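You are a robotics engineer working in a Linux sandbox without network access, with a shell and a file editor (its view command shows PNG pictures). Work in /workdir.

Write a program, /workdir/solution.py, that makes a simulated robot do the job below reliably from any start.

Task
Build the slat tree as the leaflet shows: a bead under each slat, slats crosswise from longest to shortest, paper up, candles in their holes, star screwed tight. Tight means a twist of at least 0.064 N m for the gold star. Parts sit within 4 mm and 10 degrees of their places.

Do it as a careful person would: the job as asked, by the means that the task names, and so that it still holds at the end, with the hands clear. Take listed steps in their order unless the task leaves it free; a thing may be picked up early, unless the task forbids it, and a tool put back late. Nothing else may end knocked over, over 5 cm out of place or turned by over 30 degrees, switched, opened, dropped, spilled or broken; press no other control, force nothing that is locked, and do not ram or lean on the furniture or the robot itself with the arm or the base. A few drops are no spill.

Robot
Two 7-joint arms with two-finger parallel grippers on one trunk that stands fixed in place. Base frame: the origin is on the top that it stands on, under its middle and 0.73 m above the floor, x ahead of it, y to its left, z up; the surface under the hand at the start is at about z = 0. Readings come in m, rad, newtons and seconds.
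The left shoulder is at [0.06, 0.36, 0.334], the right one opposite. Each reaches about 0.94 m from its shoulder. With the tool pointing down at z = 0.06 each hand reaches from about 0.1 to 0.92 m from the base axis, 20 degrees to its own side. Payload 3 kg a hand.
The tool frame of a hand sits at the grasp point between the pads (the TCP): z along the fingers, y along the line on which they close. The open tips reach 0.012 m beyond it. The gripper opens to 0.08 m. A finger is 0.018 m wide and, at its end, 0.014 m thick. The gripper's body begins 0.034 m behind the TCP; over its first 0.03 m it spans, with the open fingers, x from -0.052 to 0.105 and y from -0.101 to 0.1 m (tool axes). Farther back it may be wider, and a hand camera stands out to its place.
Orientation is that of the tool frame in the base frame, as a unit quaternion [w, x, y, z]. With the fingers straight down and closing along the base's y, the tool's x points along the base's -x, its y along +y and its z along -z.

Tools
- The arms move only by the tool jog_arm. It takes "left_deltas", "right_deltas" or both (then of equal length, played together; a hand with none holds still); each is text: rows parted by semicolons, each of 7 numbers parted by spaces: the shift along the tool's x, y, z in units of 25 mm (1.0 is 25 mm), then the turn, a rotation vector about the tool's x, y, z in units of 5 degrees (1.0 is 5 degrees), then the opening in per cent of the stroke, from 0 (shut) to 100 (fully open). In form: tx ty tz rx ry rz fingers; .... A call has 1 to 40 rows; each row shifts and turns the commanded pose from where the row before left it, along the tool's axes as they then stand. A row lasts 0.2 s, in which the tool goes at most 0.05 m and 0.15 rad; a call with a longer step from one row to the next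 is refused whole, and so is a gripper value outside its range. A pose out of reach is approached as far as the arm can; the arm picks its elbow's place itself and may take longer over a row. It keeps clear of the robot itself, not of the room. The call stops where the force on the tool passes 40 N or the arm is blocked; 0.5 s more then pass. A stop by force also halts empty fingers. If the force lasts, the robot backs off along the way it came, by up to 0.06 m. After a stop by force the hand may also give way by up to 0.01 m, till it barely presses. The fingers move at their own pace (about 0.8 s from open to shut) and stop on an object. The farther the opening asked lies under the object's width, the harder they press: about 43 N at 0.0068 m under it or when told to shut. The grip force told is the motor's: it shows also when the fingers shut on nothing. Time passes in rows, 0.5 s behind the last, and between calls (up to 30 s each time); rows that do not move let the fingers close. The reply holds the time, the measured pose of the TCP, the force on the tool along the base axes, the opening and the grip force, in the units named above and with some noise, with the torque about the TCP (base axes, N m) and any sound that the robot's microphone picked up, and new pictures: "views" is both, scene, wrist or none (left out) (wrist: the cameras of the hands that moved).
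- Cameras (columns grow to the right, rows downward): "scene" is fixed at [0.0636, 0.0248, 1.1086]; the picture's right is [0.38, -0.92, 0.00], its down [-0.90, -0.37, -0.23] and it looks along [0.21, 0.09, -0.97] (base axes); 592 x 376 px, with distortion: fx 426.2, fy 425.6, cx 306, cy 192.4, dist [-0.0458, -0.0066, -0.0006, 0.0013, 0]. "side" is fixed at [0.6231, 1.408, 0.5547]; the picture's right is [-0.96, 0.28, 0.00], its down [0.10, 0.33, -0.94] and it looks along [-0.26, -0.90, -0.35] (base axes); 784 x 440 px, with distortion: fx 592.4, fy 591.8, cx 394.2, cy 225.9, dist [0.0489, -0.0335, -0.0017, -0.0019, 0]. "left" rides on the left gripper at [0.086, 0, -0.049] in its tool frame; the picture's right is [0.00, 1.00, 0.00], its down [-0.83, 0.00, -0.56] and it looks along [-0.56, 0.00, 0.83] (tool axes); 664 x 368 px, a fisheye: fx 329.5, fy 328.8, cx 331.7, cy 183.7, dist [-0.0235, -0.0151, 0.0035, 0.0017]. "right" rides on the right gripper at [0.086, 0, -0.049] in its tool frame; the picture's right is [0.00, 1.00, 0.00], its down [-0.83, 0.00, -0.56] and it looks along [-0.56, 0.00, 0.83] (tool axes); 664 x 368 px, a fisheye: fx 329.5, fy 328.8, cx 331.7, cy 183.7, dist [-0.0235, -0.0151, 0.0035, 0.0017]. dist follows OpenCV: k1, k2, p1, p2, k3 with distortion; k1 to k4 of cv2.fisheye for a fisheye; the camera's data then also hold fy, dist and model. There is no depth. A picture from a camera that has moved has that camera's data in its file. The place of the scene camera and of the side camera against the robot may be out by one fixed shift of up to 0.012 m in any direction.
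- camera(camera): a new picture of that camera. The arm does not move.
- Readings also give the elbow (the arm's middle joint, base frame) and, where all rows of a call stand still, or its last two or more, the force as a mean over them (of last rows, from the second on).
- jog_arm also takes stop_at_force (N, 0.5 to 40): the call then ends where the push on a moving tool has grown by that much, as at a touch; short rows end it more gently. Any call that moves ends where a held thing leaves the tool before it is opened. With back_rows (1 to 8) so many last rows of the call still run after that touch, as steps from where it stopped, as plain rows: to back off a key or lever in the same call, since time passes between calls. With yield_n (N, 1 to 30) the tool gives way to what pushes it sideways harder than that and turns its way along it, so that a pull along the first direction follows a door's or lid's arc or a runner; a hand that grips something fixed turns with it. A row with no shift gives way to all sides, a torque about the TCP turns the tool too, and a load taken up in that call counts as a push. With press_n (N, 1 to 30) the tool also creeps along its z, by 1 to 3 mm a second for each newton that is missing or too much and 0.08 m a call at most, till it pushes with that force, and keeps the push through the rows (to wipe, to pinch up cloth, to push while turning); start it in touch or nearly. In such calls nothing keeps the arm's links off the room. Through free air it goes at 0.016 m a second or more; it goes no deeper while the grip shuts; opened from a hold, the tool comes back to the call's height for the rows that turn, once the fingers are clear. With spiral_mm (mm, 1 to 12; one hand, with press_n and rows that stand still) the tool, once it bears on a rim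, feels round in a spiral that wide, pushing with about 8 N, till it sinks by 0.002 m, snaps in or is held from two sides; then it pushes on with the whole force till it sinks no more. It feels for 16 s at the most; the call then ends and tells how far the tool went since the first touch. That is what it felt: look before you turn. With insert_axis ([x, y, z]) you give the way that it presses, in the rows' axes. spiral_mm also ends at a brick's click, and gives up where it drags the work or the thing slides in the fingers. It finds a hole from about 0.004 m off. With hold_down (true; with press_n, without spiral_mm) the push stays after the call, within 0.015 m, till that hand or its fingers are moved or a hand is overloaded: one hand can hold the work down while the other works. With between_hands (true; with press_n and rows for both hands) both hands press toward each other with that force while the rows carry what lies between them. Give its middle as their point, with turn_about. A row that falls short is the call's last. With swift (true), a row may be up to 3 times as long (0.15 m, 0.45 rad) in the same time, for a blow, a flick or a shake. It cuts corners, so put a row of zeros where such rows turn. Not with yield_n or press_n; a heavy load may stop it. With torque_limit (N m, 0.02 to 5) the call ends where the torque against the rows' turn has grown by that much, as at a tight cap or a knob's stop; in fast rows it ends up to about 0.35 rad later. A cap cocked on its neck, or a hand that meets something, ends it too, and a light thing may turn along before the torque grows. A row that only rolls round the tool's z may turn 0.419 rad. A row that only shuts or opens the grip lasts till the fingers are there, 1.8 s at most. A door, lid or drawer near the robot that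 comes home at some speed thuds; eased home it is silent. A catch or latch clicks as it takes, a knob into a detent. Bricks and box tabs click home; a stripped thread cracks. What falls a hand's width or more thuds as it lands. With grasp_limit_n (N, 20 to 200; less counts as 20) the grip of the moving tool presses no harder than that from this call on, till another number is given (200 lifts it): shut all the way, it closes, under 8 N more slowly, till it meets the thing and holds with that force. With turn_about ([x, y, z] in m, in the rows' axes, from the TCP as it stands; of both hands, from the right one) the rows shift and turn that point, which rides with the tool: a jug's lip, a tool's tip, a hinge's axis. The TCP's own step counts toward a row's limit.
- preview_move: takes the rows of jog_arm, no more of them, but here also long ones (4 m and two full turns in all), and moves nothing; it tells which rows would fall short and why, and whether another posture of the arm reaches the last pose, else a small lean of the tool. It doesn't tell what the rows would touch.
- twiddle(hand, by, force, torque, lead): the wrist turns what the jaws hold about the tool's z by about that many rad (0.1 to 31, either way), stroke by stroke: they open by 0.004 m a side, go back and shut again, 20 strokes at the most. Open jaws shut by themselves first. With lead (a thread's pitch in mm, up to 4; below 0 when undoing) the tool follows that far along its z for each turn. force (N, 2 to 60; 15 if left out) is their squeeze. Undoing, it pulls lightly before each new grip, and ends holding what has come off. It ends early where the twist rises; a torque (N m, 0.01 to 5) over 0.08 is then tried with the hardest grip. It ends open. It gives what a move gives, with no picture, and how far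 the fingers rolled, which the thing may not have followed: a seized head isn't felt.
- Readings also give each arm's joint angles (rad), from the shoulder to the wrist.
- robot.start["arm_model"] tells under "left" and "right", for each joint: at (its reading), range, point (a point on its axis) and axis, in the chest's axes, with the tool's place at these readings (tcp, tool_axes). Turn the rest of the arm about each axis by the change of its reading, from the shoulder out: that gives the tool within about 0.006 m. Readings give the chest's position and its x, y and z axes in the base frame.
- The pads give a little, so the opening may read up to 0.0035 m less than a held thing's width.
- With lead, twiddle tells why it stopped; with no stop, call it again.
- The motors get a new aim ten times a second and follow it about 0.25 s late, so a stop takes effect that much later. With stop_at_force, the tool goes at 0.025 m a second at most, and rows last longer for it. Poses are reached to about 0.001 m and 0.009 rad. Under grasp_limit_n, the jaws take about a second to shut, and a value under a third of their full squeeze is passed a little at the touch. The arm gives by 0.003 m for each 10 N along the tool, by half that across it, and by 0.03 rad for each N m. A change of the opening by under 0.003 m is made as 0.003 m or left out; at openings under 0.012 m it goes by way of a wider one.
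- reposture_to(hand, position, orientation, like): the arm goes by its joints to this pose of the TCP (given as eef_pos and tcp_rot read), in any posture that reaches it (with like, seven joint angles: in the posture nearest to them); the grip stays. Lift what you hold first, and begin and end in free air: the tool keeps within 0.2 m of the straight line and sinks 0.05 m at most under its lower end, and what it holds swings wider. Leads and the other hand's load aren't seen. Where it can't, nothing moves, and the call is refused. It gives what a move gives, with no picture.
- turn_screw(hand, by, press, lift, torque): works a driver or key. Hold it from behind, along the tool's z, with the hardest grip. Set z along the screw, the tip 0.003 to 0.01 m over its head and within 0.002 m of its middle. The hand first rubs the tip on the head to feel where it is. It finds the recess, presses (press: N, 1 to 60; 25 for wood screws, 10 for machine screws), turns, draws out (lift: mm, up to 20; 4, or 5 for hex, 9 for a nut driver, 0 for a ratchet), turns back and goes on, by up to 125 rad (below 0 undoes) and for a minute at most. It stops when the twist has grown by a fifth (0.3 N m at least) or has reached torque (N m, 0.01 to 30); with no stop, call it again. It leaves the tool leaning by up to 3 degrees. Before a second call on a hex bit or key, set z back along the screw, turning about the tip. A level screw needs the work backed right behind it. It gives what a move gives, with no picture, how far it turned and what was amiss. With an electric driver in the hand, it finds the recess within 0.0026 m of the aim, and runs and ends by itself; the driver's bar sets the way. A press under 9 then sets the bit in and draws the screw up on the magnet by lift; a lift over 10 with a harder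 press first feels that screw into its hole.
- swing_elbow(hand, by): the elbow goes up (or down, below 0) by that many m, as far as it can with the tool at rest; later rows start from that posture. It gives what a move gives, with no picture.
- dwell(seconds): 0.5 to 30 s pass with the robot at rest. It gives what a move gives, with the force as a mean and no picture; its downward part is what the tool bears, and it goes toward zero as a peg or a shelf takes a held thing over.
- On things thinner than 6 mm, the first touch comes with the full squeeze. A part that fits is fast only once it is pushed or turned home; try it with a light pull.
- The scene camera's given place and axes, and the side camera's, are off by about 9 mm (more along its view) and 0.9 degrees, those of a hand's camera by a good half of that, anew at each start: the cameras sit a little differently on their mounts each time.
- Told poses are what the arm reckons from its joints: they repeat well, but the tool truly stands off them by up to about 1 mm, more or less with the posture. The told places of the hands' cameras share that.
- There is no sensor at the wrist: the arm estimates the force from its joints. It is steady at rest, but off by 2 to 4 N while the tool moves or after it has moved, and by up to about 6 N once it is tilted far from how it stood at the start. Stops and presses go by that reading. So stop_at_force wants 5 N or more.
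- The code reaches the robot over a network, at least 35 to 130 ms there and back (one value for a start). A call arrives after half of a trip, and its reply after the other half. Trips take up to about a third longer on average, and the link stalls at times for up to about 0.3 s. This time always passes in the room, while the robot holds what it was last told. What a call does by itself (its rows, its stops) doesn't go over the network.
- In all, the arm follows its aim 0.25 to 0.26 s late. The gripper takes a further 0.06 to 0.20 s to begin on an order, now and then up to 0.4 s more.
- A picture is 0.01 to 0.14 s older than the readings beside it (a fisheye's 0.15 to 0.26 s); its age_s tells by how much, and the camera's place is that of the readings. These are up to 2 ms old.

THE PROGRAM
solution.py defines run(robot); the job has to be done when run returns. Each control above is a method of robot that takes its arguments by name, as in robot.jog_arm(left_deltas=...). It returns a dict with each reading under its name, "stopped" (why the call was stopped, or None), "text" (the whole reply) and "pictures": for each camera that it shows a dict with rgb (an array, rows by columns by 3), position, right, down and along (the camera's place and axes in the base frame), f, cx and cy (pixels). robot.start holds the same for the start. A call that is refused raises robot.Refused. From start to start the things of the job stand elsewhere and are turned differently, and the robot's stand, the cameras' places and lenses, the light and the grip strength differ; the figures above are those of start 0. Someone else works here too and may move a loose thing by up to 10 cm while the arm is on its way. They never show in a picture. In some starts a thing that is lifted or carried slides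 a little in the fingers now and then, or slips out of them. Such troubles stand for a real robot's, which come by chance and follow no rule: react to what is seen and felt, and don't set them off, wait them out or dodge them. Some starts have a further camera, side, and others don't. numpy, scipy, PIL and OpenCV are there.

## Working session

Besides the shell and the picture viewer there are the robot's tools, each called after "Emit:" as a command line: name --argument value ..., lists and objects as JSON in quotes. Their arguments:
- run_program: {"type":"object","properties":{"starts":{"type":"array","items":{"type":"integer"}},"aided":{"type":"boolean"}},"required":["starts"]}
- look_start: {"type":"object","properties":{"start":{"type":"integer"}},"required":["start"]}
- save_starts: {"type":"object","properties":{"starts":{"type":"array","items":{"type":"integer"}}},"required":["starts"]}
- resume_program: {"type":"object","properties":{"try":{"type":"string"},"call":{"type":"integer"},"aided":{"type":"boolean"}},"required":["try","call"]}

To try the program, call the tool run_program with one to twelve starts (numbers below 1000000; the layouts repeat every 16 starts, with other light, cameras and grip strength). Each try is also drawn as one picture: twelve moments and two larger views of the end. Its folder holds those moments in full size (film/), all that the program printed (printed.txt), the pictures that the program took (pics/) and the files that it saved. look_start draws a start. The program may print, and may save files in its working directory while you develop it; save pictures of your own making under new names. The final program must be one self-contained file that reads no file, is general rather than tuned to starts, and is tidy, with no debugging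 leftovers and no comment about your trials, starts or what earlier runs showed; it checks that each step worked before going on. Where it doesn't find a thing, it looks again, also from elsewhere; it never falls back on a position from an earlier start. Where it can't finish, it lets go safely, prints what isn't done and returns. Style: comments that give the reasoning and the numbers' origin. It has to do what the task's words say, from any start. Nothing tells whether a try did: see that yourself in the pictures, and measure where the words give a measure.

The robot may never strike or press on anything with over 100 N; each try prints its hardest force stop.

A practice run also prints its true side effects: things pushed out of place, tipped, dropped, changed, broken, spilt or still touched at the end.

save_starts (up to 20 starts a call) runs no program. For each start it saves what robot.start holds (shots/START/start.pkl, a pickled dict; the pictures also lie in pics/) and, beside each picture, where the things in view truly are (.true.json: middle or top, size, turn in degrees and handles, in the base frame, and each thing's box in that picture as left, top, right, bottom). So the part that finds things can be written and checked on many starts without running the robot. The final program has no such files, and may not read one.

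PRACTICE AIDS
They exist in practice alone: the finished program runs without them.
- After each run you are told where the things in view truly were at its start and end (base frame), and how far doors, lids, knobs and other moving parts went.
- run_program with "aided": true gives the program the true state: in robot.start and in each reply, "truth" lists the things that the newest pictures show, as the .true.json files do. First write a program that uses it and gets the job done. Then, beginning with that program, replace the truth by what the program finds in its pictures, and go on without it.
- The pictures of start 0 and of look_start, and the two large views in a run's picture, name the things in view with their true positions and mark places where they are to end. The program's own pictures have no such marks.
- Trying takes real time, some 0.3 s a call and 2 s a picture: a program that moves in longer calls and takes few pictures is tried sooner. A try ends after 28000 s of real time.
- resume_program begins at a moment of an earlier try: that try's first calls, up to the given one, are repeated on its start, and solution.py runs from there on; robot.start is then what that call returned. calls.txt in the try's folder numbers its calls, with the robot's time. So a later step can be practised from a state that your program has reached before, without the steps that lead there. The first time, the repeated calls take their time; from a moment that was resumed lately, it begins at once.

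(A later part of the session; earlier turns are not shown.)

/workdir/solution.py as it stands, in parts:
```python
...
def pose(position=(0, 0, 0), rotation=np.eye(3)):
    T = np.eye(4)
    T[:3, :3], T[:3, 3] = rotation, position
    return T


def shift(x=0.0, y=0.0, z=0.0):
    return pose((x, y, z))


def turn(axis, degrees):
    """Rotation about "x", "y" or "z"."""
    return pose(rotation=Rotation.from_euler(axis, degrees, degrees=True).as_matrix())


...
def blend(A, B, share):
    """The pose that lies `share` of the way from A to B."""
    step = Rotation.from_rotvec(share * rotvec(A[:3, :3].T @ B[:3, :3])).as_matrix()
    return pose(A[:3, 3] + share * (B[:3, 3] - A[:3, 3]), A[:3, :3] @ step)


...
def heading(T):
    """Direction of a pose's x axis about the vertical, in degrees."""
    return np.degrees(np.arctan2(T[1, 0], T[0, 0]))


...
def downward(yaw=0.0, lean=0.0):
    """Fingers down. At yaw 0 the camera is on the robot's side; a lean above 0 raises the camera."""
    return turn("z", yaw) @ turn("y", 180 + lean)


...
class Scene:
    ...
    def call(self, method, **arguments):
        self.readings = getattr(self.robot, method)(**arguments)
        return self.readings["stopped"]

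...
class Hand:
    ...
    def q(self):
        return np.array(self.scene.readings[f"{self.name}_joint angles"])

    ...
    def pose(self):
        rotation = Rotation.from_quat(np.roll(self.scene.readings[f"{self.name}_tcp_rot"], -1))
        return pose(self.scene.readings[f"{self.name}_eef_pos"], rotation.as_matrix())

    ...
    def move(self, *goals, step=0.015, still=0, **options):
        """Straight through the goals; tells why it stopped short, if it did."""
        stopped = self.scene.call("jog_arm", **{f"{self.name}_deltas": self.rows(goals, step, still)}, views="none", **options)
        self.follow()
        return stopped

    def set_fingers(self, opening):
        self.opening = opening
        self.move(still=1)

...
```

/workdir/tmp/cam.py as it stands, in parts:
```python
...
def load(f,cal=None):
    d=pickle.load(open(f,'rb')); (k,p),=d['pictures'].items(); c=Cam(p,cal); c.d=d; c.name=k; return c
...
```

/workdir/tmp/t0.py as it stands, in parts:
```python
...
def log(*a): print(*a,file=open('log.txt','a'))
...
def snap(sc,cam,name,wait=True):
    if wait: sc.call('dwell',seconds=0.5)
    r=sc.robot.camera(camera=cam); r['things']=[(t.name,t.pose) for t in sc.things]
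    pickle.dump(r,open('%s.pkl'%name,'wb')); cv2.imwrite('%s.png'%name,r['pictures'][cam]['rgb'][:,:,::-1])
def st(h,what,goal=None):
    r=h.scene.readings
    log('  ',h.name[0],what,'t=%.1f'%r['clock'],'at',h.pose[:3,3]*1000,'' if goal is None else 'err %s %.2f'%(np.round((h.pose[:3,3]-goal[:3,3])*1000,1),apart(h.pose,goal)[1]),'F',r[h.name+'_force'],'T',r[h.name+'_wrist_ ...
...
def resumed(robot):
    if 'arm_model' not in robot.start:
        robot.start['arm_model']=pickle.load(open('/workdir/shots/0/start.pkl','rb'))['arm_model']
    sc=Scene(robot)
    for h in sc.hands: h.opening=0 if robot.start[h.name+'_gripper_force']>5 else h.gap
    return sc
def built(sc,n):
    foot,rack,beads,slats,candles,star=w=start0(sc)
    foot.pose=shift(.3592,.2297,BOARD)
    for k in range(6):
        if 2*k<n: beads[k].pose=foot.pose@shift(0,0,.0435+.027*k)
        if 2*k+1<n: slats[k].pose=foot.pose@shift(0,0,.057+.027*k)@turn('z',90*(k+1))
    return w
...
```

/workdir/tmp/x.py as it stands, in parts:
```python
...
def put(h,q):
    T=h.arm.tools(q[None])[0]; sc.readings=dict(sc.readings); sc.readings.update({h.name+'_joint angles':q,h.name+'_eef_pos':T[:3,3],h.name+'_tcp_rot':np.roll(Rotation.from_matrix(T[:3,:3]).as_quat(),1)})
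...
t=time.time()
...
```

View /workdir/tmp/a.png

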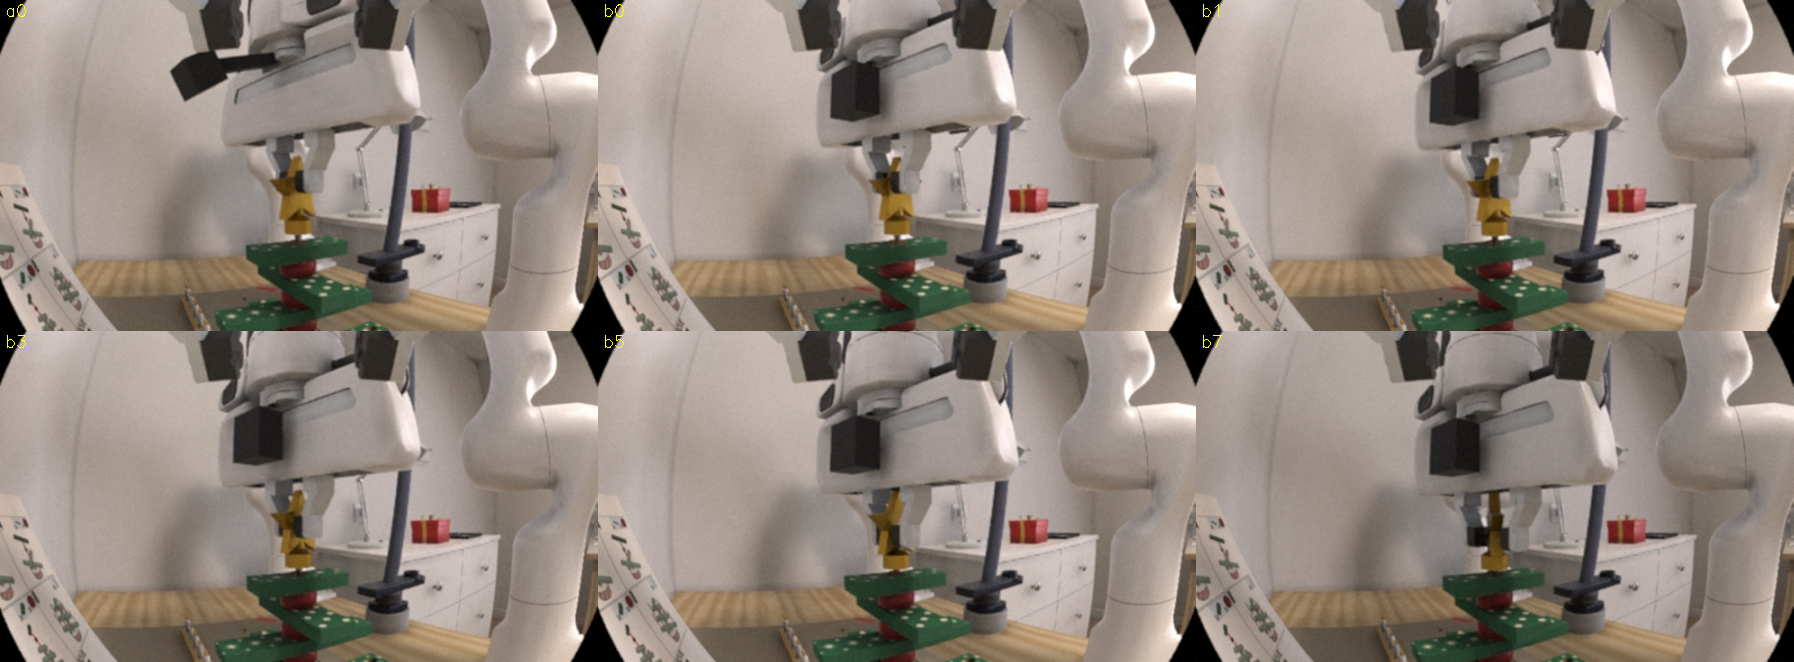

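```bash
cd /workdir
tail -2 runs/018_start0/calls.txt
cat > tmp/t1.py <<'E'
def roll(B,deg,rate=15,still=0,dz=0,**opt):
    n=int(np.ceil(abs(deg)/rate))
    rows=['0 0 %.4f 0 0 %.4f %.2f'%(dz/n/.025,deg/n/5,B.opening/.0008)]*n+['0 0 0 0 0 0 %.2f'%(B.opening/.0008)]*still
    return B.scene.call('jog_arm',**{B.name+'_deltas':';'.join(rows)},views='none',**opt)
def run(robot):
    sc=resumed(robot); foot,rack,beads,slats,candles,star=built(sc,12)
    A,B=sc.hands
    B.set_fingers(.07)
    T=pose((.3593,.2297,.252))@downward(heading(B.pose@turn('z',180)))
    B.move(shift(0,0,.005)@T); B.move(T); st(B,'start',T)
    for k in range(7):
        B.set_fingers(0); st(B,'shut')
        roll(B,180,rate=6,dz=.0005,torque_limit=.05,still=2); st(B,'turn %.2f'%B.q[6]); 
        snap(sc,'left','b%d'%k)
        if 0: break
        B.set_fingers(.07); 
        G=B.pose@turn('z',-180); G=pose(T[:3,3])@downward(heading(G@turn('z',180)))
        B.move(blend(B.pose,B.pose@turn('z',-90),1),G); st(B,'back',G)
E
cat src/*.py tmp/t0.py tmp/t1.py > solution.py
```

```text
508 694.2 s jog_arm
509 695.6 s jog_arm
```

Emit:
resume_program --try "018_start0" --call 509

```text
start 0: the program ran to its end; ended at 785 s after 45 calls; force stops 0; side effects: none; picture: runs/019_start0/film.png
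truly, at the start (base frame, m): red spacer bead middle [0.317, 0.059, 0.017], turned -56.0 degrees; longest tree slat middle [0.374, 0.5, 0.015], turned -90.0 degrees; red spacer bead middle [0.173, 0.044, 0.012], turned 54.0 degrees; extra long tree slat middle [0.173, 0.491, 0.013], turned 82.0 degrees; red spacer bead middle [0.389, 0.136, 0.017], turned 84.0 degrees; long tree slat middle [0.439, 0.49, 0.015], turned -90.0 degrees; red spacer bead middle [0.175, 0.149, 0.013], turned -88.0 degrees; medium tree slat middle [0.322, 0.551, 0.015], turned -97.0 degrees; red spacer bead middle [0.25, -0.069, 0.017], turned -70.0 degrees; short tree slat middle [0.265, -0.199, 0.015], turned 127.0 degrees; red spacer bead middle [0.48, 0.111, 0.017], turned -25.0 degrees; shortest tree slat middle [0.53, 0.531, 0.015], turned 132.0 degrees; wooden peg candle middle [0.404, 0.07, 0.034], turned -90.0 degrees; wooden peg candle middle [0.404, 0.028, 0.034], turned -90.0 degrees; wooden peg candle middle [0.404, -0.014, 0.034], turned -90.0 degrees; wooden peg candle middle [0.404, -0.056, 0.034], turned -90.0 degrees
truly, at the end (base frame, m): red spacer bead middle [0.36, 0.23, 0.079], turned -90.0 degrees; longest tree slat middle [0.359, 0.23, 0.066], turned -93.0 degrees; red spacer bead middle [0.359, 0.23, 0.16], turned -42.0 degrees; extra long tree slat middle [0.359, 0.23, 0.093], turned -3.0 degrees; red spacer bead middle [0.358, 0.23, 0.052], turned 82.0 degrees; long tree slat middle [0.359, 0.231, 0.119], turned 87.0 degrees; red spacer bead middle [0.359, 0.231, 0.133], turned -84.0 degrees; medium tree slat middle [0.359, 0.231, 0.146], turned 177.0 degrees; red spacer bead middle [0.359, 0.23, 0.187], turned -92.0 degrees; short tree slat middle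 [0.359, 0.231, 0.173], turned -93.0 degrees; red spacer bead middle [0.359, 0.229, 0.106], turned 1.0 degrees; shortest tree slat middle [0.359, 0.23, 0.2], turned 179.0 degrees; wooden peg candle middle [0.354, 0.128, 0.09], turned -63.0 degrees; wooden peg candle middle [0.404, 0.028, 0.034], turned -90.0 degrees; wooden peg candle middle [0.404, -0.014, 0.034], turned -90.0 degrees; wooden peg candle middle [0.404, -0.056, 0.034], turned -90.0 degrees
```

```bash
cd /workdir; cat runs/019_start0/log.txt; cat runs/019_start0/printed.txt; python - <<'E'
import cv2,numpy as np
ims=[cv2.resize(cv2.imread('runs/019_start0/b%d.png'%k)[::-1,::-1][150:330,260:400],None,fx=2,fy=2,interpolation=cv2.INTER_CUBIC) for k in range(7)]
cv2.imwrite('tmp/a.png',np.hstack(ims))
E
```

```text
   r start t=699.1 at [359.2 230.  252.4] err [-0.1  0.3  0.4] 0.34 F [0.5, 0.9, 0.2] T [-0.15, -0.03, 0.07] gap 0.0699  
   r shut t=700.7 at [359.4 229.8 252.5]  F [0.9, 0.4, 0.1] T [-0.13, -0.01, 0.06] gap 0.009  
   r turn 0.88 t=707.7 at [359.4 230.2 252.2]  F [-1.0, -0.2, 0.9] T [-0.05, 0.01, -0.08] gap 0.009  
   r back t=715.6 at [359.4 230.8 252.1] err [0.1 1.1 0.1] 0.36 F [1.0, 0.2, 0.2] T [-0.04, 0.05, -0.02] gap 0.0704  
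   r shut t=717.0 at [359.9 230.1 251.9]  F [1.1, -0.1, 0.3] T [0.04, 0.13, 0.01] gap 0.009  
   r turn 0.88 t=724.8 at [359.5 230.4 251.8]  F [-0.7, -0.1, 0.1] T [-0.07, 0.07, 0.03] gap 0.009  
   r back t=732.8 at [359.2 230.1 252.1] err [-0.1  0.4  0.1] 0.16 F [2.4, 0.4, 0.6] T [-0.07, 0.19, -0.06] gap 0.0695  
   r shut t=734.4 at [359.1 230.4 251.9]  F [2.1, 1.2, 0.7] T [-0.14, 0.12, -0.06] gap 0.009  
   r turn -1.68 t=736.5 at [359.2 230.1 251.9]  F [1.4, 0.7, 0.4] T [-0.11, 0.1, 0.01] gap 0.009 stopped in row 6 (right hand): the torque grew by the amount asked; th 
   r back t=743.8 at [359.5 229.8 252. ] err [0.2 0.1 0. ] 40.49 F [-0.1, 0.3, 1.4] T [-0.01, -0.05, -0.05] gap 0.0704  
   r shut t=745.1 at [359.  229.7 252. ]  F [-1.5, 0.1, 2.1] T [-0.05, -0.02, -0.07] gap 0.009  
   r turn -3.09 t=747.5 at [358.7 229.7 252. ]  F [-1.4, 0.3, -0.8] T [-0.17, -0.21, -0.02] gap 0.009 stopped in row 7 (right hand): the torque grew by the amount asked; th 
   r back t=751.6 at [359.1 229.5 252.3] err [-0.2 -0.2  0.3] 147.97 F [0.6, 0.6, -0.9] T [-0.02, -0.07, 0.01] gap 0.07  
   r shut t=753.0 at [359.1 229.6 252.4]  F [0.5, 1.3, -0.3] T [-0.06, -0.05, -0.01] gap 0.009  
   r turn -2.22 t=757.0 at [358.3 229.8 252.2]  F [1.0, 0.8, 0.0] T [-0.16, 0.2, 0.01] gap 0.009 stopped in row 16 (right hand): the torque grew by the amount asked; t 
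   r back t=762.5 at [358.8 229.9 251.9] err [-0.5  0.2 -0.1] 97.34 F [-0.3, 0.3, 1.6] T [-0.06, -0.11, -0.06] gap 0.0704  
   r shut t=764.0 at [358.9 230.  251.9]  F [0.7, 1.1, 1.2] T [-0.08, -0.08, -0.02] gap 0.0513  
   r turn -3.01 t=766.5 at [358.6 229.9 251.7]  F [1.0, 1.5, 0.2] T [-0.08, 0.13, 0.11] gap 0.0513 stopped in row 8 (right hand): the torque grew by the amount asked; th 
   r back t=770.4 at [359.5 229.3 250.9] err [ 0.2 -0.4 -1.1] 143.09 F [0.9, 0.9, 0.6] T [-0.16, 0.01, -0.02] gap 0.0704  
   r shut t=771.8 at [359.7 229.  250.9]  F [0.8, 2.2, 0.5] T [-0.14, 0.06, 0.0] gap 0.009  
   r turn -1.13 t=777.9 at [358.4 230.  250.7]  F [-1.4, 1.6, -0.3] T [-0.04, -0.01, 0.16] gap 0.009 stopped in row 26 (right hand): the torque grew by the amount asked; t 
   r back t=785.0 at [359.1 229.7 251.5] err [-0.2  0.  -0.5] 35.41 F [1.4, 0.1, -0.4] T [0.01, 0.14, -0.08] gap 0.0704  
```

View /workdir/tmp/a.png

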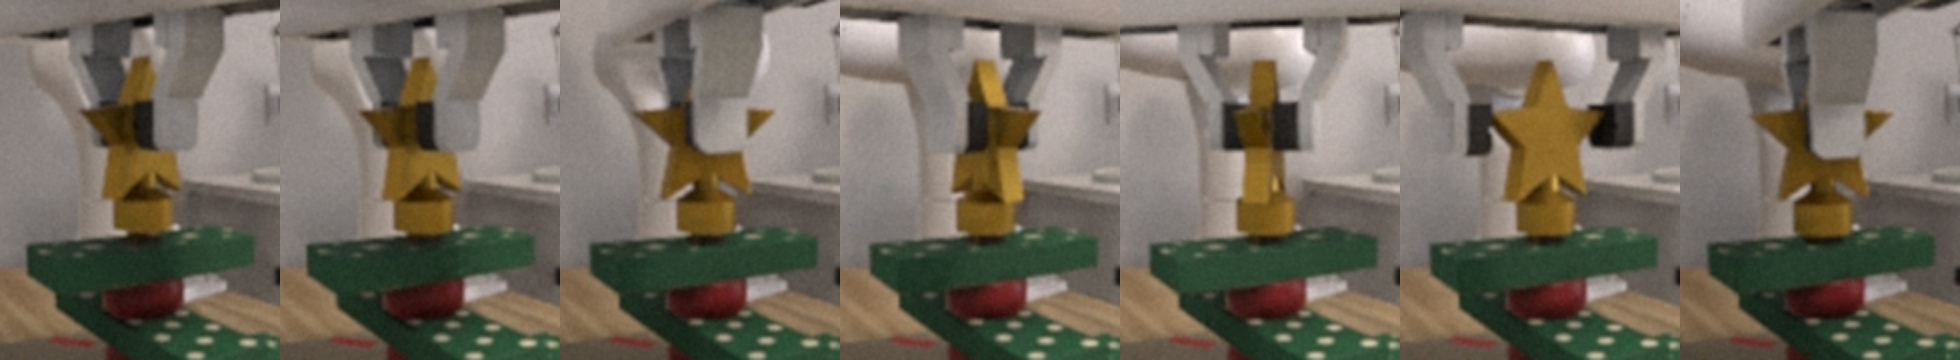

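```bash
cd /workdir; grep -n "73[0-9]\.[0-9] s" runs/019_start0/calls.txt
cat > tmp/t1.py <<'E'
def roll(B,deg,rate=15,still=0,dz=0,**opt):
    n=int(np.ceil(abs(deg)/rate))
    rows=['0 0 %.4f 0 0 %.4f %.2f'%(dz/n/.025,deg/n/5,B.opening/.0008)]*n+['0 0 0 0 0 0 %.2f'%(B.opening/.0008)]*still
    return B.scene.call('jog_arm',**{B.name+'_deltas':';'.join(rows)},views='none',**opt)
def tq(B,n=10):
    v=[]
    for i in range(n): B.scene.call('dwell',seconds=.5); v.append(B.scene.readings[B.name+'_wrist_torque'][2])
    return '%.3f +- %.3f'%(np.mean(v),np.std(v))
def run(robot):
    sc=resumed(robot); foot,rack,beads,slats,candles,star=built(sc,12)
    A,B=sc.hands
    log('rest',tq(B))
    for k,lim in enumerate((.04,.04,.04,.08,.08,.15,.15,.3,.3,.5)):
        if B.q[6]>1.4: break
        roll(B,min(40,np.degrees(2-B.q[6])),rate=1.5,torque_limit=lim,press_n=20); st(B,'lim %.2f yaw %.1f q %.2f'%(lim,heading(B.pose),B.q[6])); log(sc.readings['stopped'],tq(B,6))
        snap(sc,'left','b%d'%k,0)
E
cat src/*.py tmp/t0.py tmp/t1.py > solution.py
```

```text
524:524 732.8 s jog_arm
525:525 734.4 s jog_arm
526:526 736.5 s jog_arm
527:527 737.6 s dwell
528:528 737.7 s camera
529:529 739.1 s jog_arm
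```

Emit:
resume_program --try "019_start0" --call 525

```text
start 0: the program ran to its end; ended at 839 s after 74 calls; force stops 0; side effects: st star is still touched; picture: runs/020_start0/film.png
truly, at the start (base frame, m): red spacer bead middle [0.317, 0.059, 0.017], turned -56.0 degrees; longest tree slat middle [0.374, 0.5, 0.015], turned -90.0 degrees; red spacer bead middle [0.173, 0.044, 0.012], turned 54.0 degrees; extra long tree slat middle [0.173, 0.491, 0.013], turned 82.0 degrees; red spacer bead middle [0.389, 0.136, 0.017], turned 84.0 degrees; long tree slat middle [0.439, 0.49, 0.015], turned -90.0 degrees; red spacer bead middle [0.175, 0.149, 0.013], turned -88.0 degrees; medium tree slat middle [0.322, 0.551, 0.015], turned -97.0 degrees; red spacer bead middle [0.25, -0.069, 0.017], turned -70.0 degrees; short tree slat middle [0.265, -0.199, 0.015], turned 127.0 degrees; red spacer bead middle [0.48, 0.111, 0.017], turned -25.0 degrees; shortest tree slat middle [0.53, 0.531, 0.015], turned 132.0 degrees; wooden peg candle middle [0.404, 0.07, 0.034], turned -90.0 degrees; wooden peg candle middle [0.404, 0.028, 0.034], turned -90.0 degrees; wooden peg candle middle [0.404, -0.014, 0.034], turned -90.0 degrees; wooden peg candle middle [0.404, -0.056, 0.034], turned -90.0 degrees
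truly, at the end (base frame, m): red spacer bead middle [0.36, 0.234, 0.079], turned -91.0 degrees; longest tree slat middle [0.36, 0.234, 0.066], turned -94.0 degrees; red spacer bead middle [0.36, 0.235, 0.16], turned -43.0 degrees; extra long tree slat middle [0.359, 0.234, 0.093], turned -4.0 degrees; red spacer bead middle [0.359, 0.234, 0.052], turned 81.0 degrees; long tree slat middle [0.36, 0.235, 0.119], turned 86.0 degrees; red spacer bead middle [0.359, 0.235, 0.133], turned -85.0 degrees; medium tree slat middle [0.36, 0.235, 0.146], turned 176.0 degrees; red spacer bead middle [0.36, 0.234, 0.187], turned -93.0 degrees; short tree slat middle [0.36, 0.235, 0.173], turned -94.0 degrees; red spacer bead middle [0.359, 0.234, 0.106], turned 0.0 degrees; shortest tree slat middle [0.36, 0.235, 0.2], turned 175.0 degrees; wooden peg candle middle [0.352, 0.133, 0.09], turned -64.0 degrees; wooden peg candle middle [0.404, 0.028, 0.034], turned -90.0 degrees; wooden peg candle middle [0.404, -0.014, 0.034], turned -90.0 degrees; wooden peg candle middle [0.404, -0.056, 0.034], turned -90.0 degrees
```

```bash
cd /workdir; cat runs/020_start0/log.txt; cat runs/020_start0/printed.txt; python - <<'E'
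import cv2,numpy as np,glob
ims=[cv2.resize(cv2.imread(f)[::-1,::-1][150:368,250:410],None,fx=1.25,fy=1.25,interpolation=cv2.INTER_CUBIC) for f in sorted(glob.glob('runs/020_start0/b?.png'))]
cv2.imwrite('tmp/a.png',np.hstack(ims))
E
```

```text
rest -0.073 +- 0.018
   r lim 0.04 yaw 3.2 q -1.91 t=748.5 at [359.2 230.7 252.2]  F [-0.8, 0.1, 0.4] T [-0.33, 0.05, -0.02] gap 0.009 stopped in row 9 (right hand): the torque grew by the amount asked; th 
stopped in row 9 (right hand): the torque grew by the amount asked; the commanded pose is now the measured one -0.017 +- 0.011
   r lim 0.04 yaw -36.8 q -1.25 t=761.9 at [359.7 231.5 251.9]  F [-2.8, -4.5, 19.7] T [-0.17, -0.16, 0.0] gap 0.009  
None -0.005 +- 0.008
   r lim 0.04 yaw -39.5 q -1.20 t=769.8 at [359.4 231.5 251.7]  F [-1.5, -1.1, 0.6] T [-0.1, -0.03, 0.14] gap 0.009 stopped in row 3 (right hand): the torque grew by the amount asked; th 
stopped in row 3 (right hand): the torque grew by the amount asked; the commanded pose is now the measured one 0.108 +- 0.007
   r lim 0.08 yaw -79.6 q -0.53 t=782.7 at [359.5 232.7 251.7]  F [-1.0, -3.8, 19.1] T [-0.34, 0.23, 0.05] gap 0.009  
None 0.002 +- 0.013
   r lim 0.08 yaw -112.4 q 0.02 t=794.6 at [358.5 232.3 251.2]  F [-0.9, -0.5, 1.1] T [-0.08, 0.01, 0.09] gap 0.009 stopped in row 24 (right hand): the torque grew by the amount asked; t 
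stopped in row 24 (right hand): the torque grew by the amount asked; the commanded pose is now the measured one 0.082 +- 0.007
   r lim 0.15 yaw -152.5 q 0.69 t=807.2 at [358.9 233.7 251.2]  F [-4.2, -4.2, 20.0] T [-0.24, -0.21, 0.07] gap 0.009  
None 0.028 +- 0.009
   r lim 0.15 yaw 167.6 q 1.36 t=819.9 at [358.9 234.2 250.8]  F [-3.0, -3.3, 18.8] T [-0.2, -0.51, -0.11] gap 0.009  
None -0.128 +- 0.011
   r lim 0.30 yaw 131.0 q 1.97 t=832.9 at [359.  234.6 250.6]  F [-2.0, -3.3, 19.9] T [-0.25, -0.12, -0.03] gap 0.009  
None -0.058 +- 0.009
```

```bash
cd /workdir
tail -1 runs/020_start0/calls.txt
cat > tmp/t1.py <<'E'
def roll(B,deg,rate=15,still=0,dz=0,**opt):
    n=int(np.ceil(abs(deg)/rate))
    rows=['0 0 %.4f 0 0 %.4f %.2f'%(dz/n/.025,deg/n/5,B.opening/.0008)]*n+['0 0 0 0 0 0 %.2f'%(B.opening/.0008)]*still
    return B.scene.call('jog_arm',**{B.name+'_deltas':';'.join(rows)},views='none',**opt)
def run(robot):
    sc=resumed(robot); foot,rack,beads,slats,candles,star=built(sc,12)
    A,B=sc.hands
    B.set_fingers(.07); y=heading(B.pose@turn('z',180))
    T=pose((.3595,.2345,.251))@downward(y)
    B.move(shift(0,0,.005)@T); B.move(T); st(B,'start',T)
    for k in range(8):
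        if B.q[6]>-.5:
            B.set_fingers(.07); roll(B,-180,rate=23); st(B,'back %.2f'%B.q[6])
        B.set_fingers(.016)
        sc.call('twiddle',hand='right',by=1.5,force=40,lead=1); st(B,'tw yaw %.1f q %.2f'%(heading(B.pose),B.q[6])); log(sc.readings['text'].split('\n')[-2:])
        B.opening=B.gap
        snap(sc,'left','b%d'%k,0)
E
cat src/*.py tmp/t0.py tmp/t1.py > solution.py
```

```text
599 839.4 s camera
```

Emit:
resume_program --try "020_start0" --call 599

```text
start 0: the program ran to its end; ended at 961 s after 35 calls; force stops 0; side effects: none; picture: runs/021_start0/film.png
truly, at the start (base frame, m): red spacer bead middle [0.317, 0.059, 0.017], turned -56.0 degrees; longest tree slat middle [0.374, 0.5, 0.015], turned -90.0 degrees; red spacer bead middle [0.173, 0.044, 0.012], turned 54.0 degrees; extra long tree slat middle [0.173, 0.491, 0.013], turned 82.0 degrees; red spacer bead middle [0.389, 0.136, 0.017], turned 84.0 degrees; long tree slat middle [0.439, 0.49, 0.015], turned -90.0 degrees; red spacer bead middle [0.175, 0.149, 0.013], turned -88.0 degrees; medium tree slat middle [0.322, 0.551, 0.015], turned -97.0 degrees; red spacer bead middle [0.25, -0.069, 0.017], turned -70.0 degrees; short tree slat middle [0.265, -0.199, 0.015], turned 127.0 degrees; red spacer bead middle [0.48, 0.111, 0.017], turned -25.0 degrees; shortest tree slat middle [0.53, 0.531, 0.015], turned 132.0 degrees; wooden peg candle middle [0.404, 0.07, 0.034], turned -90.0 degrees; wooden peg candle middle [0.404, 0.028, 0.034], turned -90.0 degrees; wooden peg candle middle [0.404, -0.014, 0.034], turned -90.0 degrees; wooden peg candle middle [0.404, -0.056, 0.034], turned -90.0 degrees
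truly, at the end (base frame, m): red spacer bead middle [0.358, 0.234, 0.079], turned 164.0 degrees; longest tree slat middle [0.359, 0.234, 0.066], turned 161.0 degrees; red spacer bead middle [0.359, 0.234, 0.16], turned -148.0 degrees; extra long tree slat middle [0.359, 0.235, 0.093], turned -109.0 degrees; red spacer bead middle [0.359, 0.235, 0.052], turned -25.0 degrees; long tree slat middle [0.359, 0.234, 0.119], turned -19.0 degrees; red spacer bead middle [0.36, 0.235, 0.133], turned 170.0 degrees; medium tree slat middle [0.359, 0.234, 0.146], turned 71.0 degrees; red spacer bead middle [0.359, 0.234, 0.187], turned 162.0 degrees; short tree slat middle [0.359, 0.234, 0.173], turned 161.0 degrees; red spacer bead middle [0.358, 0.235, 0.106], turned -105.0 degrees; shortest tree slat middle [0.359, 0.234, 0.2], turned 71.0 degrees; wooden peg candle middle [0.262, 0.267, 0.09], turned -169.0 degrees; wooden peg candle middle [0.404, 0.028, 0.034], turned -90.0 degrees; wooden peg candle middle [0.404, -0.014, 0.034], turned -90.0 degrees; wooden peg candle middle [0.404, -0.056, 0.034], turned -90.0 degrees
```

```bash
cd /workdir; cat runs/021_start0/log.txt; cat runs/021_start0/printed.txt; python - <<'E'
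import cv2,numpy as np,glob
ims=[cv2.resize(cv2.imread(f)[::-1,::-1][150:368,250:410],None,fx=1.5,fy=1.5,interpolation=cv2.INTER_CUBIC) for f in sorted(glob.glob('runs/021_start0/b?.png'))]
cv2.imwrite('tmp/a.png',np.hstack(ims))
E
```

```text
   r start t=842.8 at [359.5 234.5 250.8] err [ 0.   0.  -0.2] 0.11 F [0.4, 0.1, 0.3] T [0.07, 0.0, -0.1] gap 0.0704  
   r back -1.03 t=845.8 at [360.  234.8 251.3]  F [0.3, -0.5, 2.0] T [0.05, 0.02, -0.03] gap 0.0704  
   r tw yaw -135.3 q 0.41 t=854.0 at [359.2 234.  250.5]  F [-0.3, 1.3, 1.3] T [-0.12, -0.11, -0.01] gap 0.016  
['fingers rolled: 1.501', 'strokes: 2']
   r back -2.57 t=857.5 at [358.9 234.  250.9]  F [0.3, 0.4, 0.4] T [0.02, -0.01, -0.04] gap 0.07  
   r tw yaw -41.0 q -1.15 t=865.5 at [359.1 234.6 250.7]  F [-0.3, 0.1, 0.4] T [-0.05, -0.22, 0.03] gap 0.016  
['fingers rolled: 1.501', 'strokes: 2']
   r tw yaw -127.0 q 0.27 t=873.5 at [359.6 234.6 250.4]  F [0.6, 1.2, 0.0] T [-0.22, -0.01, -0.12] gap 0.016  
['fingers rolled: 1.501', 'strokes: 2']
   r back -2.69 t=877.2 at [359.7 234.8 250.5]  F [0.3, 0.7, 0.4] T [-0.04, 0.02, 0.03] gap 0.0706  
   r tw yaw -32.9 q -1.28 t=885.7 at [359.8 234.3 250.3]  F [0.8, 0.7, -1.6] T [-0.14, 0.02, -0.06] gap 0.016  
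['fingers rolled: 1.501', 'strokes: 2']
   r tw yaw -118.8 q 0.14 t=893.8 at [359.5 234.  250. ]  F [0.5, -1.0, 0.4] T [0.05, 0.01, -0.01] gap 0.016  
['fingers rolled: 1.501', 'strokes: 2']
   r back -2.81 t=897.4 at [359.5 234.4 250.2]  F [1.1, 2.2, 0.8] T [-0.14, 0.11, -0.01] gap 0.0697  
   r tw yaw 34.8 q -2.38 t=918.0 at [359.7 234.6 250.1]  F [0.4, 2.0, 0.2] T [-0.19, -0.09, 0.03] gap 0.036  
['fingers rolled: 1.501', 'strokes: 2']
   r tw yaw -10.3 q -1.64 t=939.0 at [359.2 234.3 249.6]  F [1.2, -1.9, 0.5] T [0.15, 0.03, 0.07] gap 0.036  
['fingers rolled: 1.501', 'strokes: 2']
   r tw yaw -94.8 q -0.25 t=960.8 at [359.1 233.8 249.8]  F [1.0, 1.6, 0.4] T [-0.24, -0.01, 0.04] gap 0.016  
['fingers rolled: 1.501', 'strokes: 4']
```

View /workdir/tmp/a.png

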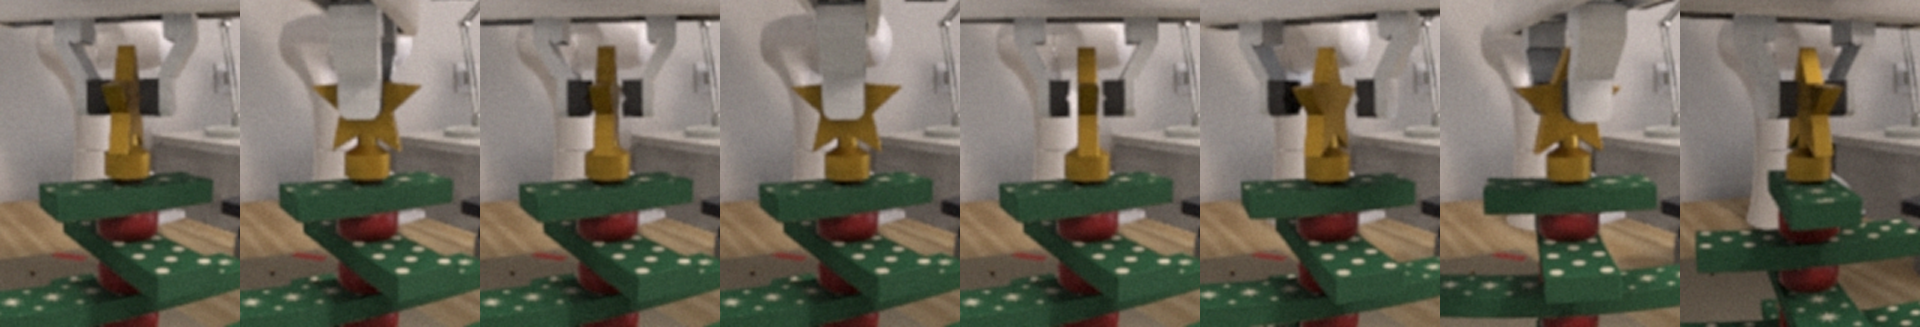

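```bash
cd /workdir
grep -n " 89[0-9]\.[0-9] s" runs/021_start0/calls.txt
cat > tmp/t1.py <<'E'
def roll(B,deg,rate=15,still=0,dz=0,**opt):
    n=int(np.ceil(abs(deg)/rate))
    rows=['0 0 %.4f 0 0 %.4f %.2f'%(dz/n/.025,deg/n/5,B.opening/.0008)]*n+['0 0 0 0 0 0 %.2f'%(B.opening/.0008)]*still
    return B.scene.call('jog_arm',**{B.name+'_deltas':';'.join(rows)},views='none',**opt)
def tq(B,n=10):
    v=[]
    for i in range(n): B.scene.call('dwell',seconds=.5); v.append(B.scene.readings[B.name+'_wrist_torque'][2])
    return '%.3f'%(np.mean(v))
def tree(sc):
    r=sc.robot.camera(camera='left')
    return [(t.get('turn',t.get('turned')),t.get('middle')) if 'name' not in t else t for t in r['truth'] if 'medium' in str(t)]
def run(robot):
    sc=resumed(robot); foot,rack,beads,slats,candles,star=built(sc,12)
    A,B=sc.hands
    B.set_fingers(0); st(B,'shut'); log(tree(sc))
    for k in range(26):
        roll(B,5,rate=2.5,press_n=20,still=2); r=sc.readings; log('yaw %.1f'%heading(B.pose),B.pose[:3,3],r['right_force'],r['right_wrist_torque'],B.gap,r.get('heard',''),r['stopped'])
        log('      ',str(tree(sc))[:150])
E
cat src/*.py tmp/t0.py tmp/t1.py > solution.py; head -c 600 shots/0/pics/*scene.true.json
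```

```text
622:622 893.8 s twiddle
623:623 893.9 s camera
624:624 895.2 s jog_arm
625:625 897.4 s jog_arm
626:626 898.8 s jog_arm
{"time_s": 0.0, "things": [{"name": "red spacer bead", "centre": [0.317, 0.059, 0.017], "size": [0.03, 0.03, 0.015], "yaw": -56.0, "tilt": 0, "foot_top_z": [0.009, 0.024], "box": [320, 189, 331, 201]}, {"name": "longest tree slat", "centre": [0.374, 0.5, 0.015], "size": [0.23, 0.03, 0.012], "yaw": -90.0, "tilt": 0, "foot_top_z": [0.009, 0.021], "box": [144, 97, 224, 137]}, {"name": "red spacer bead", "centre": [0.173, 0.044, 0.012], "size": [0.03, 0.03, 0.015], "yaw": 54.0, "tilt": 25, "foot_top_z": [-0.004, 0.028], "box": [304, 242, 316, 254]}, {"name": "extra long tree slat", "centre": [0.17
```

```bash
cd /workdir; python - <<'E'
import re
s=open('tmp/t1.py').read()
s=re.sub(r"    return \[\(t.get.*\n","    t=r['truth']; t=t['things'] if isinstance(t,dict) else t\n    return [(x['yaw'],x['centre']) for x in t if 'slat' in x['name']][2:4]\n",s)
open('tmp/t1.py','w').write(s)
E
cat src/*.py tmp/t0.py tmp/t1.py > solution.py
```

```text
(no output)
```

Emit:
resume_program --try "021_start0" --call 625 --aided true

```text
start 0: the program ran to its end; ended at 937 s after 54 calls; force stops 0; side effects: st star is still touched; picture: runs/022_start0/film.png
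truly, at the start (base frame, m): red spacer bead middle [0.317, 0.059, 0.017], turned -56.0 degrees; longest tree slat middle [0.374, 0.5, 0.015], turned -90.0 degrees; red spacer bead middle [0.173, 0.044, 0.012], turned 54.0 degrees; extra long tree slat middle [0.173, 0.491, 0.013], turned 82.0 degrees; red spacer bead middle [0.389, 0.136, 0.017], turned 84.0 degrees; long tree slat middle [0.439, 0.49, 0.015], turned -90.0 degrees; red spacer bead middle [0.175, 0.149, 0.013], turned -88.0 degrees; medium tree slat middle [0.322, 0.551, 0.015], turned -97.0 degrees; red spacer bead middle [0.25, -0.069, 0.017], turned -70.0 degrees; short tree slat middle [0.265, -0.199, 0.015], turned 127.0 degrees; red spacer bead middle [0.48, 0.111, 0.017], turned -25.0 degrees; shortest tree slat middle [0.53, 0.531, 0.015], turned 132.0 degrees; wooden peg candle middle [0.404, 0.07, 0.034], turned -90.0 degrees; wooden peg candle middle [0.404, 0.028, 0.034], turned -90.0 degrees; wooden peg candle middle [0.404, -0.014, 0.034], turned -90.0 degrees; wooden peg candle middle [0.404, -0.056, 0.034], turned -90.0 degrees
truly, at the end (base frame, m): red spacer bead middle [0.359, 0.236, 0.079], turned -162.0 degrees; longest tree slat middle [0.36, 0.236, 0.066], turned -166.0 degrees; red spacer bead middle [0.359, 0.236, 0.16], turned -113.0 degrees; extra long tree slat middle [0.359, 0.237, 0.093], turned -75.0 degrees; red spacer bead middle [0.359, 0.237, 0.052], turned 7.0 degrees; long tree slat middle [0.36, 0.237, 0.119], turned 16.0 degrees; red spacer bead middle [0.36, 0.237, 0.133], turned -156.0 degrees; medium tree slat middle [0.36, 0.237, 0.146], turned 106.0 degrees; red spacer bead middle [0.359, 0.237, 0.187], turned -164.0 degrees; short tree slat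 middle [0.36, 0.237, 0.173], turned -164.0 degrees; red spacer bead middle [0.359, 0.237, 0.106], turned -71.0 degrees; shortest tree slat middle [0.36, 0.237, 0.2], turned 104.0 degrees; wooden peg candle middle [0.261, 0.211, 0.09], turned -135.0 degrees; wooden peg candle middle [0.404, 0.028, 0.034], turned -90.0 degrees; wooden peg candle middle [0.404, -0.014, 0.034], turned -90.0 degrees; wooden peg candle middle [0.404, -0.056, 0.034], turned -90.0 degrees
```

```bash
cd /workdir; cat runs/022_start0/log.txt | paste - - | cut -c1-260; cat runs/022_start0/printed.txt
```

```text
   r shut t=898.8 at [359.3 234.6 250.2]  F [0.7, 2.1, 1.1] T [-0.06, 0.07, 0.03] gap 0.009  	[(86.0, [0.36, 0.235, 0.119]), (176.0, [0.36, 0.235, 0.146])]
yaw 56.3 [0.3592 0.2351 0.2502] [0.4, -4.3, 19.3] [-0.29, 0.21, 0.03] 0.009  None	       [(86.0, [0.36, 0.235, 0.119]), (176.0, [0.36, 0.235, 0.146])]
yaw 51.4 [0.3594 0.2351 0.25  ] [-2.2, -5.4, 20.5] [-0.23, 0.1, 0.09] 0.009  None	       [(86.0, [0.36, 0.235, 0.119]), (176.0, [0.36, 0.235, 0.146])]
yaw 46.4 [0.3593 0.2348 0.2499] [-0.3, -4.1, 19.1] [-0.11, 0.16, -0.03] 0.009  None	       [(86.0, [0.36, 0.235, 0.119]), (176.0, [0.36, 0.235, 0.146])]
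yaw 41.1 [0.3594 0.2351 0.2499] [-1.7, -4.8, 20.4] [-0.2, -0.03, 0.0] 0.009  None	       [(86.0, [0.36, 0.235, 0.119]), (176.0, [0.36, 0.235, 0.146])]
yaw 36.3 [0.3594 0.235  0.2498] [-1.2, -3.8, 19.6] [-0.23, -0.02, 0.08] 0.009  None	       [(86.0, [0.36, 0.235, 0.119]), (176.0, [0.36, 0.235, 0.146])]
yaw 31.3 [0.3594 0.2352 0.2498] [-1.0, -4.0, 19.9] [-0.05, -0.07, 0.13] 0.009  None	       [(86.0, [0.36, 0.235, 0.119]), (176.0, [0.36, 0.235, 0.146])]
yaw 26.3 [0.3595 0.2351 0.2497] [0.8, -2.6, 18.9] [-0.26, -0.1, 0.05] 0.009  None	       [(86.0, [0.36, 0.235, 0.119]), (176.0, [0.36, 0.235, 0.146])]
yaw 21.4 [0.3595 0.2352 0.2497] [-1.5, -2.9, 20.4] [0.04, -0.07, -0.01] 0.009  None	       [(86.0, [0.36, 0.235, 0.119]), (176.0, [0.36, 0.235, 0.146])]
yaw 16.6 [0.3595 0.2353 0.2497] [-1.0, -3.8, 18.4] [-0.17, -0.17, 0.07] 0.009  None	       [(86.0, [0.36, 0.235, 0.119]), (176.0, [0.36, 0.236, 0.146])]
yaw 11.7 [0.3594 0.2353 0.2496] [-1.1, -2.3, 19.6] [-0.13, -0.23, 0.14] 0.009  None	       [(86.0, [0.36, 0.236, 0.119]), (176.0, [0.36, 0.236, 0.146])]
yaw 7.3 [0.359  0.2362 0.2498] [-1.2, -0.6, 19.2] [-0.08, -0.21, 0.58] 0.0092  None	       [(83.0, [0.359, 0.236, 0.119]), (173.0, [0.359, 0.236, 0.146])]
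yaw 3.0 [0.3589 0.2362 0.2496] [0.1, -0.6, 20.9] [-0.16, -0.06, 0.8] 0.01  None	       [(83.0, [0.359, 0.236, 0.119]), (173.0, [0.359, 0.236, 0.146])]
yaw -2.5 [0.3588 0.2365 0.2493] [0.0, -1.1, 19.5] [-0.1, 0.04, 0.59] 0.01  None	       [(79.0, [0.359, 0.237, 0.119]), (169.0, [0.359, 0.237, 0.146])]
yaw -7.8 [0.3587 0.2363 0.249 ] [-0.6, -0.1, 19.1] [-0.15, -0.14, 0.37] 0.009  None	       [(68.0, [0.359, 0.237, 0.119]), (158.0, [0.359, 0.237, 0.146])]
yaw -12.5 [0.3589 0.2365 0.2489] [-1.0, -1.4, 20.0] [-0.12, -0.09, 0.64] 0.0094  None	       [(66.0, [0.359, 0.237, 0.119]), (156.0, [0.359, 0.237, 0.146])]
yaw -17.3 [0.3587 0.2364 0.2487] [-0.3, -0.4, 20.6] [-0.3, -0.21, 0.78] 0.0104  None	       [(65.0, [0.359, 0.237, 0.119]), (155.0, [0.359, 0.237, 0.146])]
yaw -21.9 [0.3592 0.236  0.2485] [0.2, 1.5, 18.7] [-0.35, -0.08, 0.9] 0.0099  None	       [(61.0, [0.359, 0.236, 0.119]), (151.0, [0.359, 0.236, 0.146])]
yaw -27.5 [0.3595 0.2363 0.2487] [0.8, -3.1, 21.6] [-0.32, -0.11, 0.58] 0.0099  None	       [(55.0, [0.36, 0.236, 0.119]), (145.0, [0.36, 0.236, 0.146])]
yaw -32.4 [0.3595 0.236  0.2487] [0.9, 2.4, 18.8] [-0.45, 0.17, 0.72] 0.0099  None	       [(50.0, [0.36, 0.236, 0.119]), (140.0, [0.36, 0.236, 0.146])]
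yaw -37.2 [0.3595 0.2362 0.2487] [1.6, -1.0, 20.8] [-0.46, 0.25, 0.57] 0.0099  None	       [(45.0, [0.36, 0.236, 0.119]), (135.0, [0.36, 0.236, 0.146])]
yaw -42.9 [0.3585 0.2365 0.2485] [0.0, -0.4, 19.3] [-0.44, 0.3, 0.35] 0.0099  None	       [(40.0, [0.359, 0.237, 0.119]), (130.0, [0.359, 0.237, 0.146])]
yaw -47.5 [0.3594 0.2365 0.2484] [-0.1, 0.1, 20.3] [-0.3, 0.25, 0.52] 0.0099  None	       [(35.0, [0.36, 0.237, 0.119]), (125.0, [0.36, 0.237, 0.146])]
yaw -52.2 [0.3593 0.2365 0.2484] [1.0, 0.6, 19.9] [-0.36, 0.17, 0.86] 0.0099  None	       [(31.0, [0.36, 0.237, 0.119]), (121.0, [0.36, 0.237, 0.146])]
yaw -57.6 [0.3596 0.2366 0.2484] [-0.7, 1.0, 19.3] [-0.21, 0.04, 0.63] 0.0097  None	       [(25.0, [0.36, 0.237, 0.119]), (115.0, [0.36, 0.237, 0.146])]
yaw -62.4 [0.3596 0.2367 0.2484] [-0.2, -2.6, 21.1] [-0.07, 0.07, 0.71] 0.0097  None	       [(21.0, [0.36, 0.237, 0.119]), (110.0, [0.36, 0.237, 0.146])]
yaw -67.3 [0.3594 0.2364 0.2484] [0.3, -1.4, 20.3] [-0.19, -0.03, 0.74] 0.0097  None	       [(16.0, [0.36, 0.237, 0.119]), (106.0, [0.36, 0.237, 0.146])]
```

```bash
cd /workdir
cat > tmp/t1.py <<'E'
def roll(B,deg,rate=15,still=0,dz=0,**opt):
    n=int(np.ceil(abs(deg)/rate))
    rows=['0 0 %.4f 0 0 %.4f %.2f'%(dz/n/.025,deg/n/5,B.opening/.0008)]*n+['0 0 0 0 0 0 %.2f'%(B.opening/.0008)]*still
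    return B.scene.call('jog_arm',**{B.name+'_deltas':';'.join(rows)},views='none',**opt)
def tree(sc):
    keep=sc.readings; r=sc.robot.camera(camera='left')
    t=r['truth']; t=t['things'] if isinstance(t,dict) else t
    return [(x['yaw'],x['centre'],x['tilt']) for x in t if 'slat' in x['name']][-1:]
def run(robot):
    sc=resumed(robot); foot,rack,beads,slats,candles,star=built(sc,12)
    A,B=sc.hands
    A.move(shift(0,0,-.03)@A.pose@shift(0,0,-.075))
    T,g=pickle.load(open('/workdir/runs/016_start0/put.pkl','rb'))
    for k,(dx,dy) in enumerate([(0,0),(2,0),(-2,0),(0,2),(0,-2),(3,0),(-3,0),(0,3),(0,-3),(4.5,0)]):
        log('offset',dx,dy)
        G=shift(dx/1000,dy/1000,0)@T
        B.move(shift(0,0,.004)@G); B.move(G)
        B.move(shift(0,0,-.012)@G,stop_at_force=5); st(B,'touch'); log(tree(sc))
        roll(B,0.01,still=4,press_n=5); st(B,'press'); log(tree(sc))
        if k in (0,1,5,7):
            roll(B,120,press_n=5); st(B,'turn')
            P=B.pose
            B.move(shift(0,0,.006)@P,still=3); st(B,'pull'); log(tree(sc))
            B.move(P); roll(B,-130,dz=-.001)
        B.move(shift(0,0,.012)@B.pose,still=3); st(B,'off'); log(tree(sc))
E
cat src/*.py tmp/t0.py tmp/t1.py > solution.py
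```

```text
(no output)
```

Emit:
resume_program --try "016_start0" --call 449 --aided true

```text
start 0: the program ran to its end; ended at 695 s after 101 calls; force stops 0; side effects: st star is still touched; picture: runs/023_start0/film.png
truly, at the start (base frame, m): red spacer bead middle [0.317, 0.059, 0.017], turned -56.0 degrees; longest tree slat middle [0.374, 0.5, 0.015], turned -90.0 degrees; red spacer bead middle [0.173, 0.044, 0.012], turned 54.0 degrees; extra long tree slat middle [0.173, 0.491, 0.013], turned 82.0 degrees; red spacer bead middle [0.389, 0.136, 0.017], turned 84.0 degrees; long tree slat middle [0.439, 0.49, 0.015], turned -90.0 degrees; red spacer bead middle [0.175, 0.149, 0.013], turned -88.0 degrees; medium tree slat middle [0.322, 0.551, 0.015], turned -97.0 degrees; red spacer bead middle [0.25, -0.069, 0.017], turned -70.0 degrees; short tree slat middle [0.265, -0.199, 0.015], turned 127.0 degrees; red spacer bead middle [0.48, 0.111, 0.017], turned -25.0 degrees; shortest tree slat middle [0.53, 0.531, 0.015], turned 132.0 degrees; wooden peg candle middle [0.404, 0.07, 0.034], turned -90.0 degrees; wooden peg candle middle [0.404, 0.028, 0.034], turned -90.0 degrees; wooden peg candle middle [0.404, -0.014, 0.034], turned -90.0 degrees; wooden peg candle middle [0.404, -0.056, 0.034], turned -90.0 degrees
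truly, at the end (base frame, m): red spacer bead middle [0.363, 0.228, 0.086], turned -126.0 degrees; longest tree slat middle [0.363, 0.229, 0.073], turned -129.0 degrees; red spacer bead middle [0.364, 0.23, 0.166], turned -81.0 degrees; extra long tree slat middle [0.363, 0.229, 0.099], turned -39.0 degrees; red spacer bead middle [0.362, 0.23, 0.059], turned 45.0 degrees; long tree slat middle [0.363, 0.23, 0.126], turned 51.0 degrees; red spacer bead middle [0.363, 0.23, 0.14], turned -120.0 degrees; medium tree slat middle [0.363, 0.23, 0.153], turned 141.0 degrees; red spacer bead middle [0.363, 0.23, 0.193], turned -135.0 degrees; short tree slat middle [0.363, 0.23, 0.18], turned -130.0 degrees; red spacer bead middle [0.362, 0.23, 0.113], turned -34.0 degrees; shortest tree slat middle [0.363, 0.23, 0.207], turned 141.0 degrees; wooden peg candle middle [0.299, 0.15, 0.097], turned -99.0 degrees; wooden peg candle middle [0.404, 0.028, 0.034], turned -90.0 degrees; wooden peg candle middle [0.404, -0.014, 0.034], turned -90.0 degrees; wooden peg candle middle [0.404, -0.056, 0.034], turned -90.0 degrees
```

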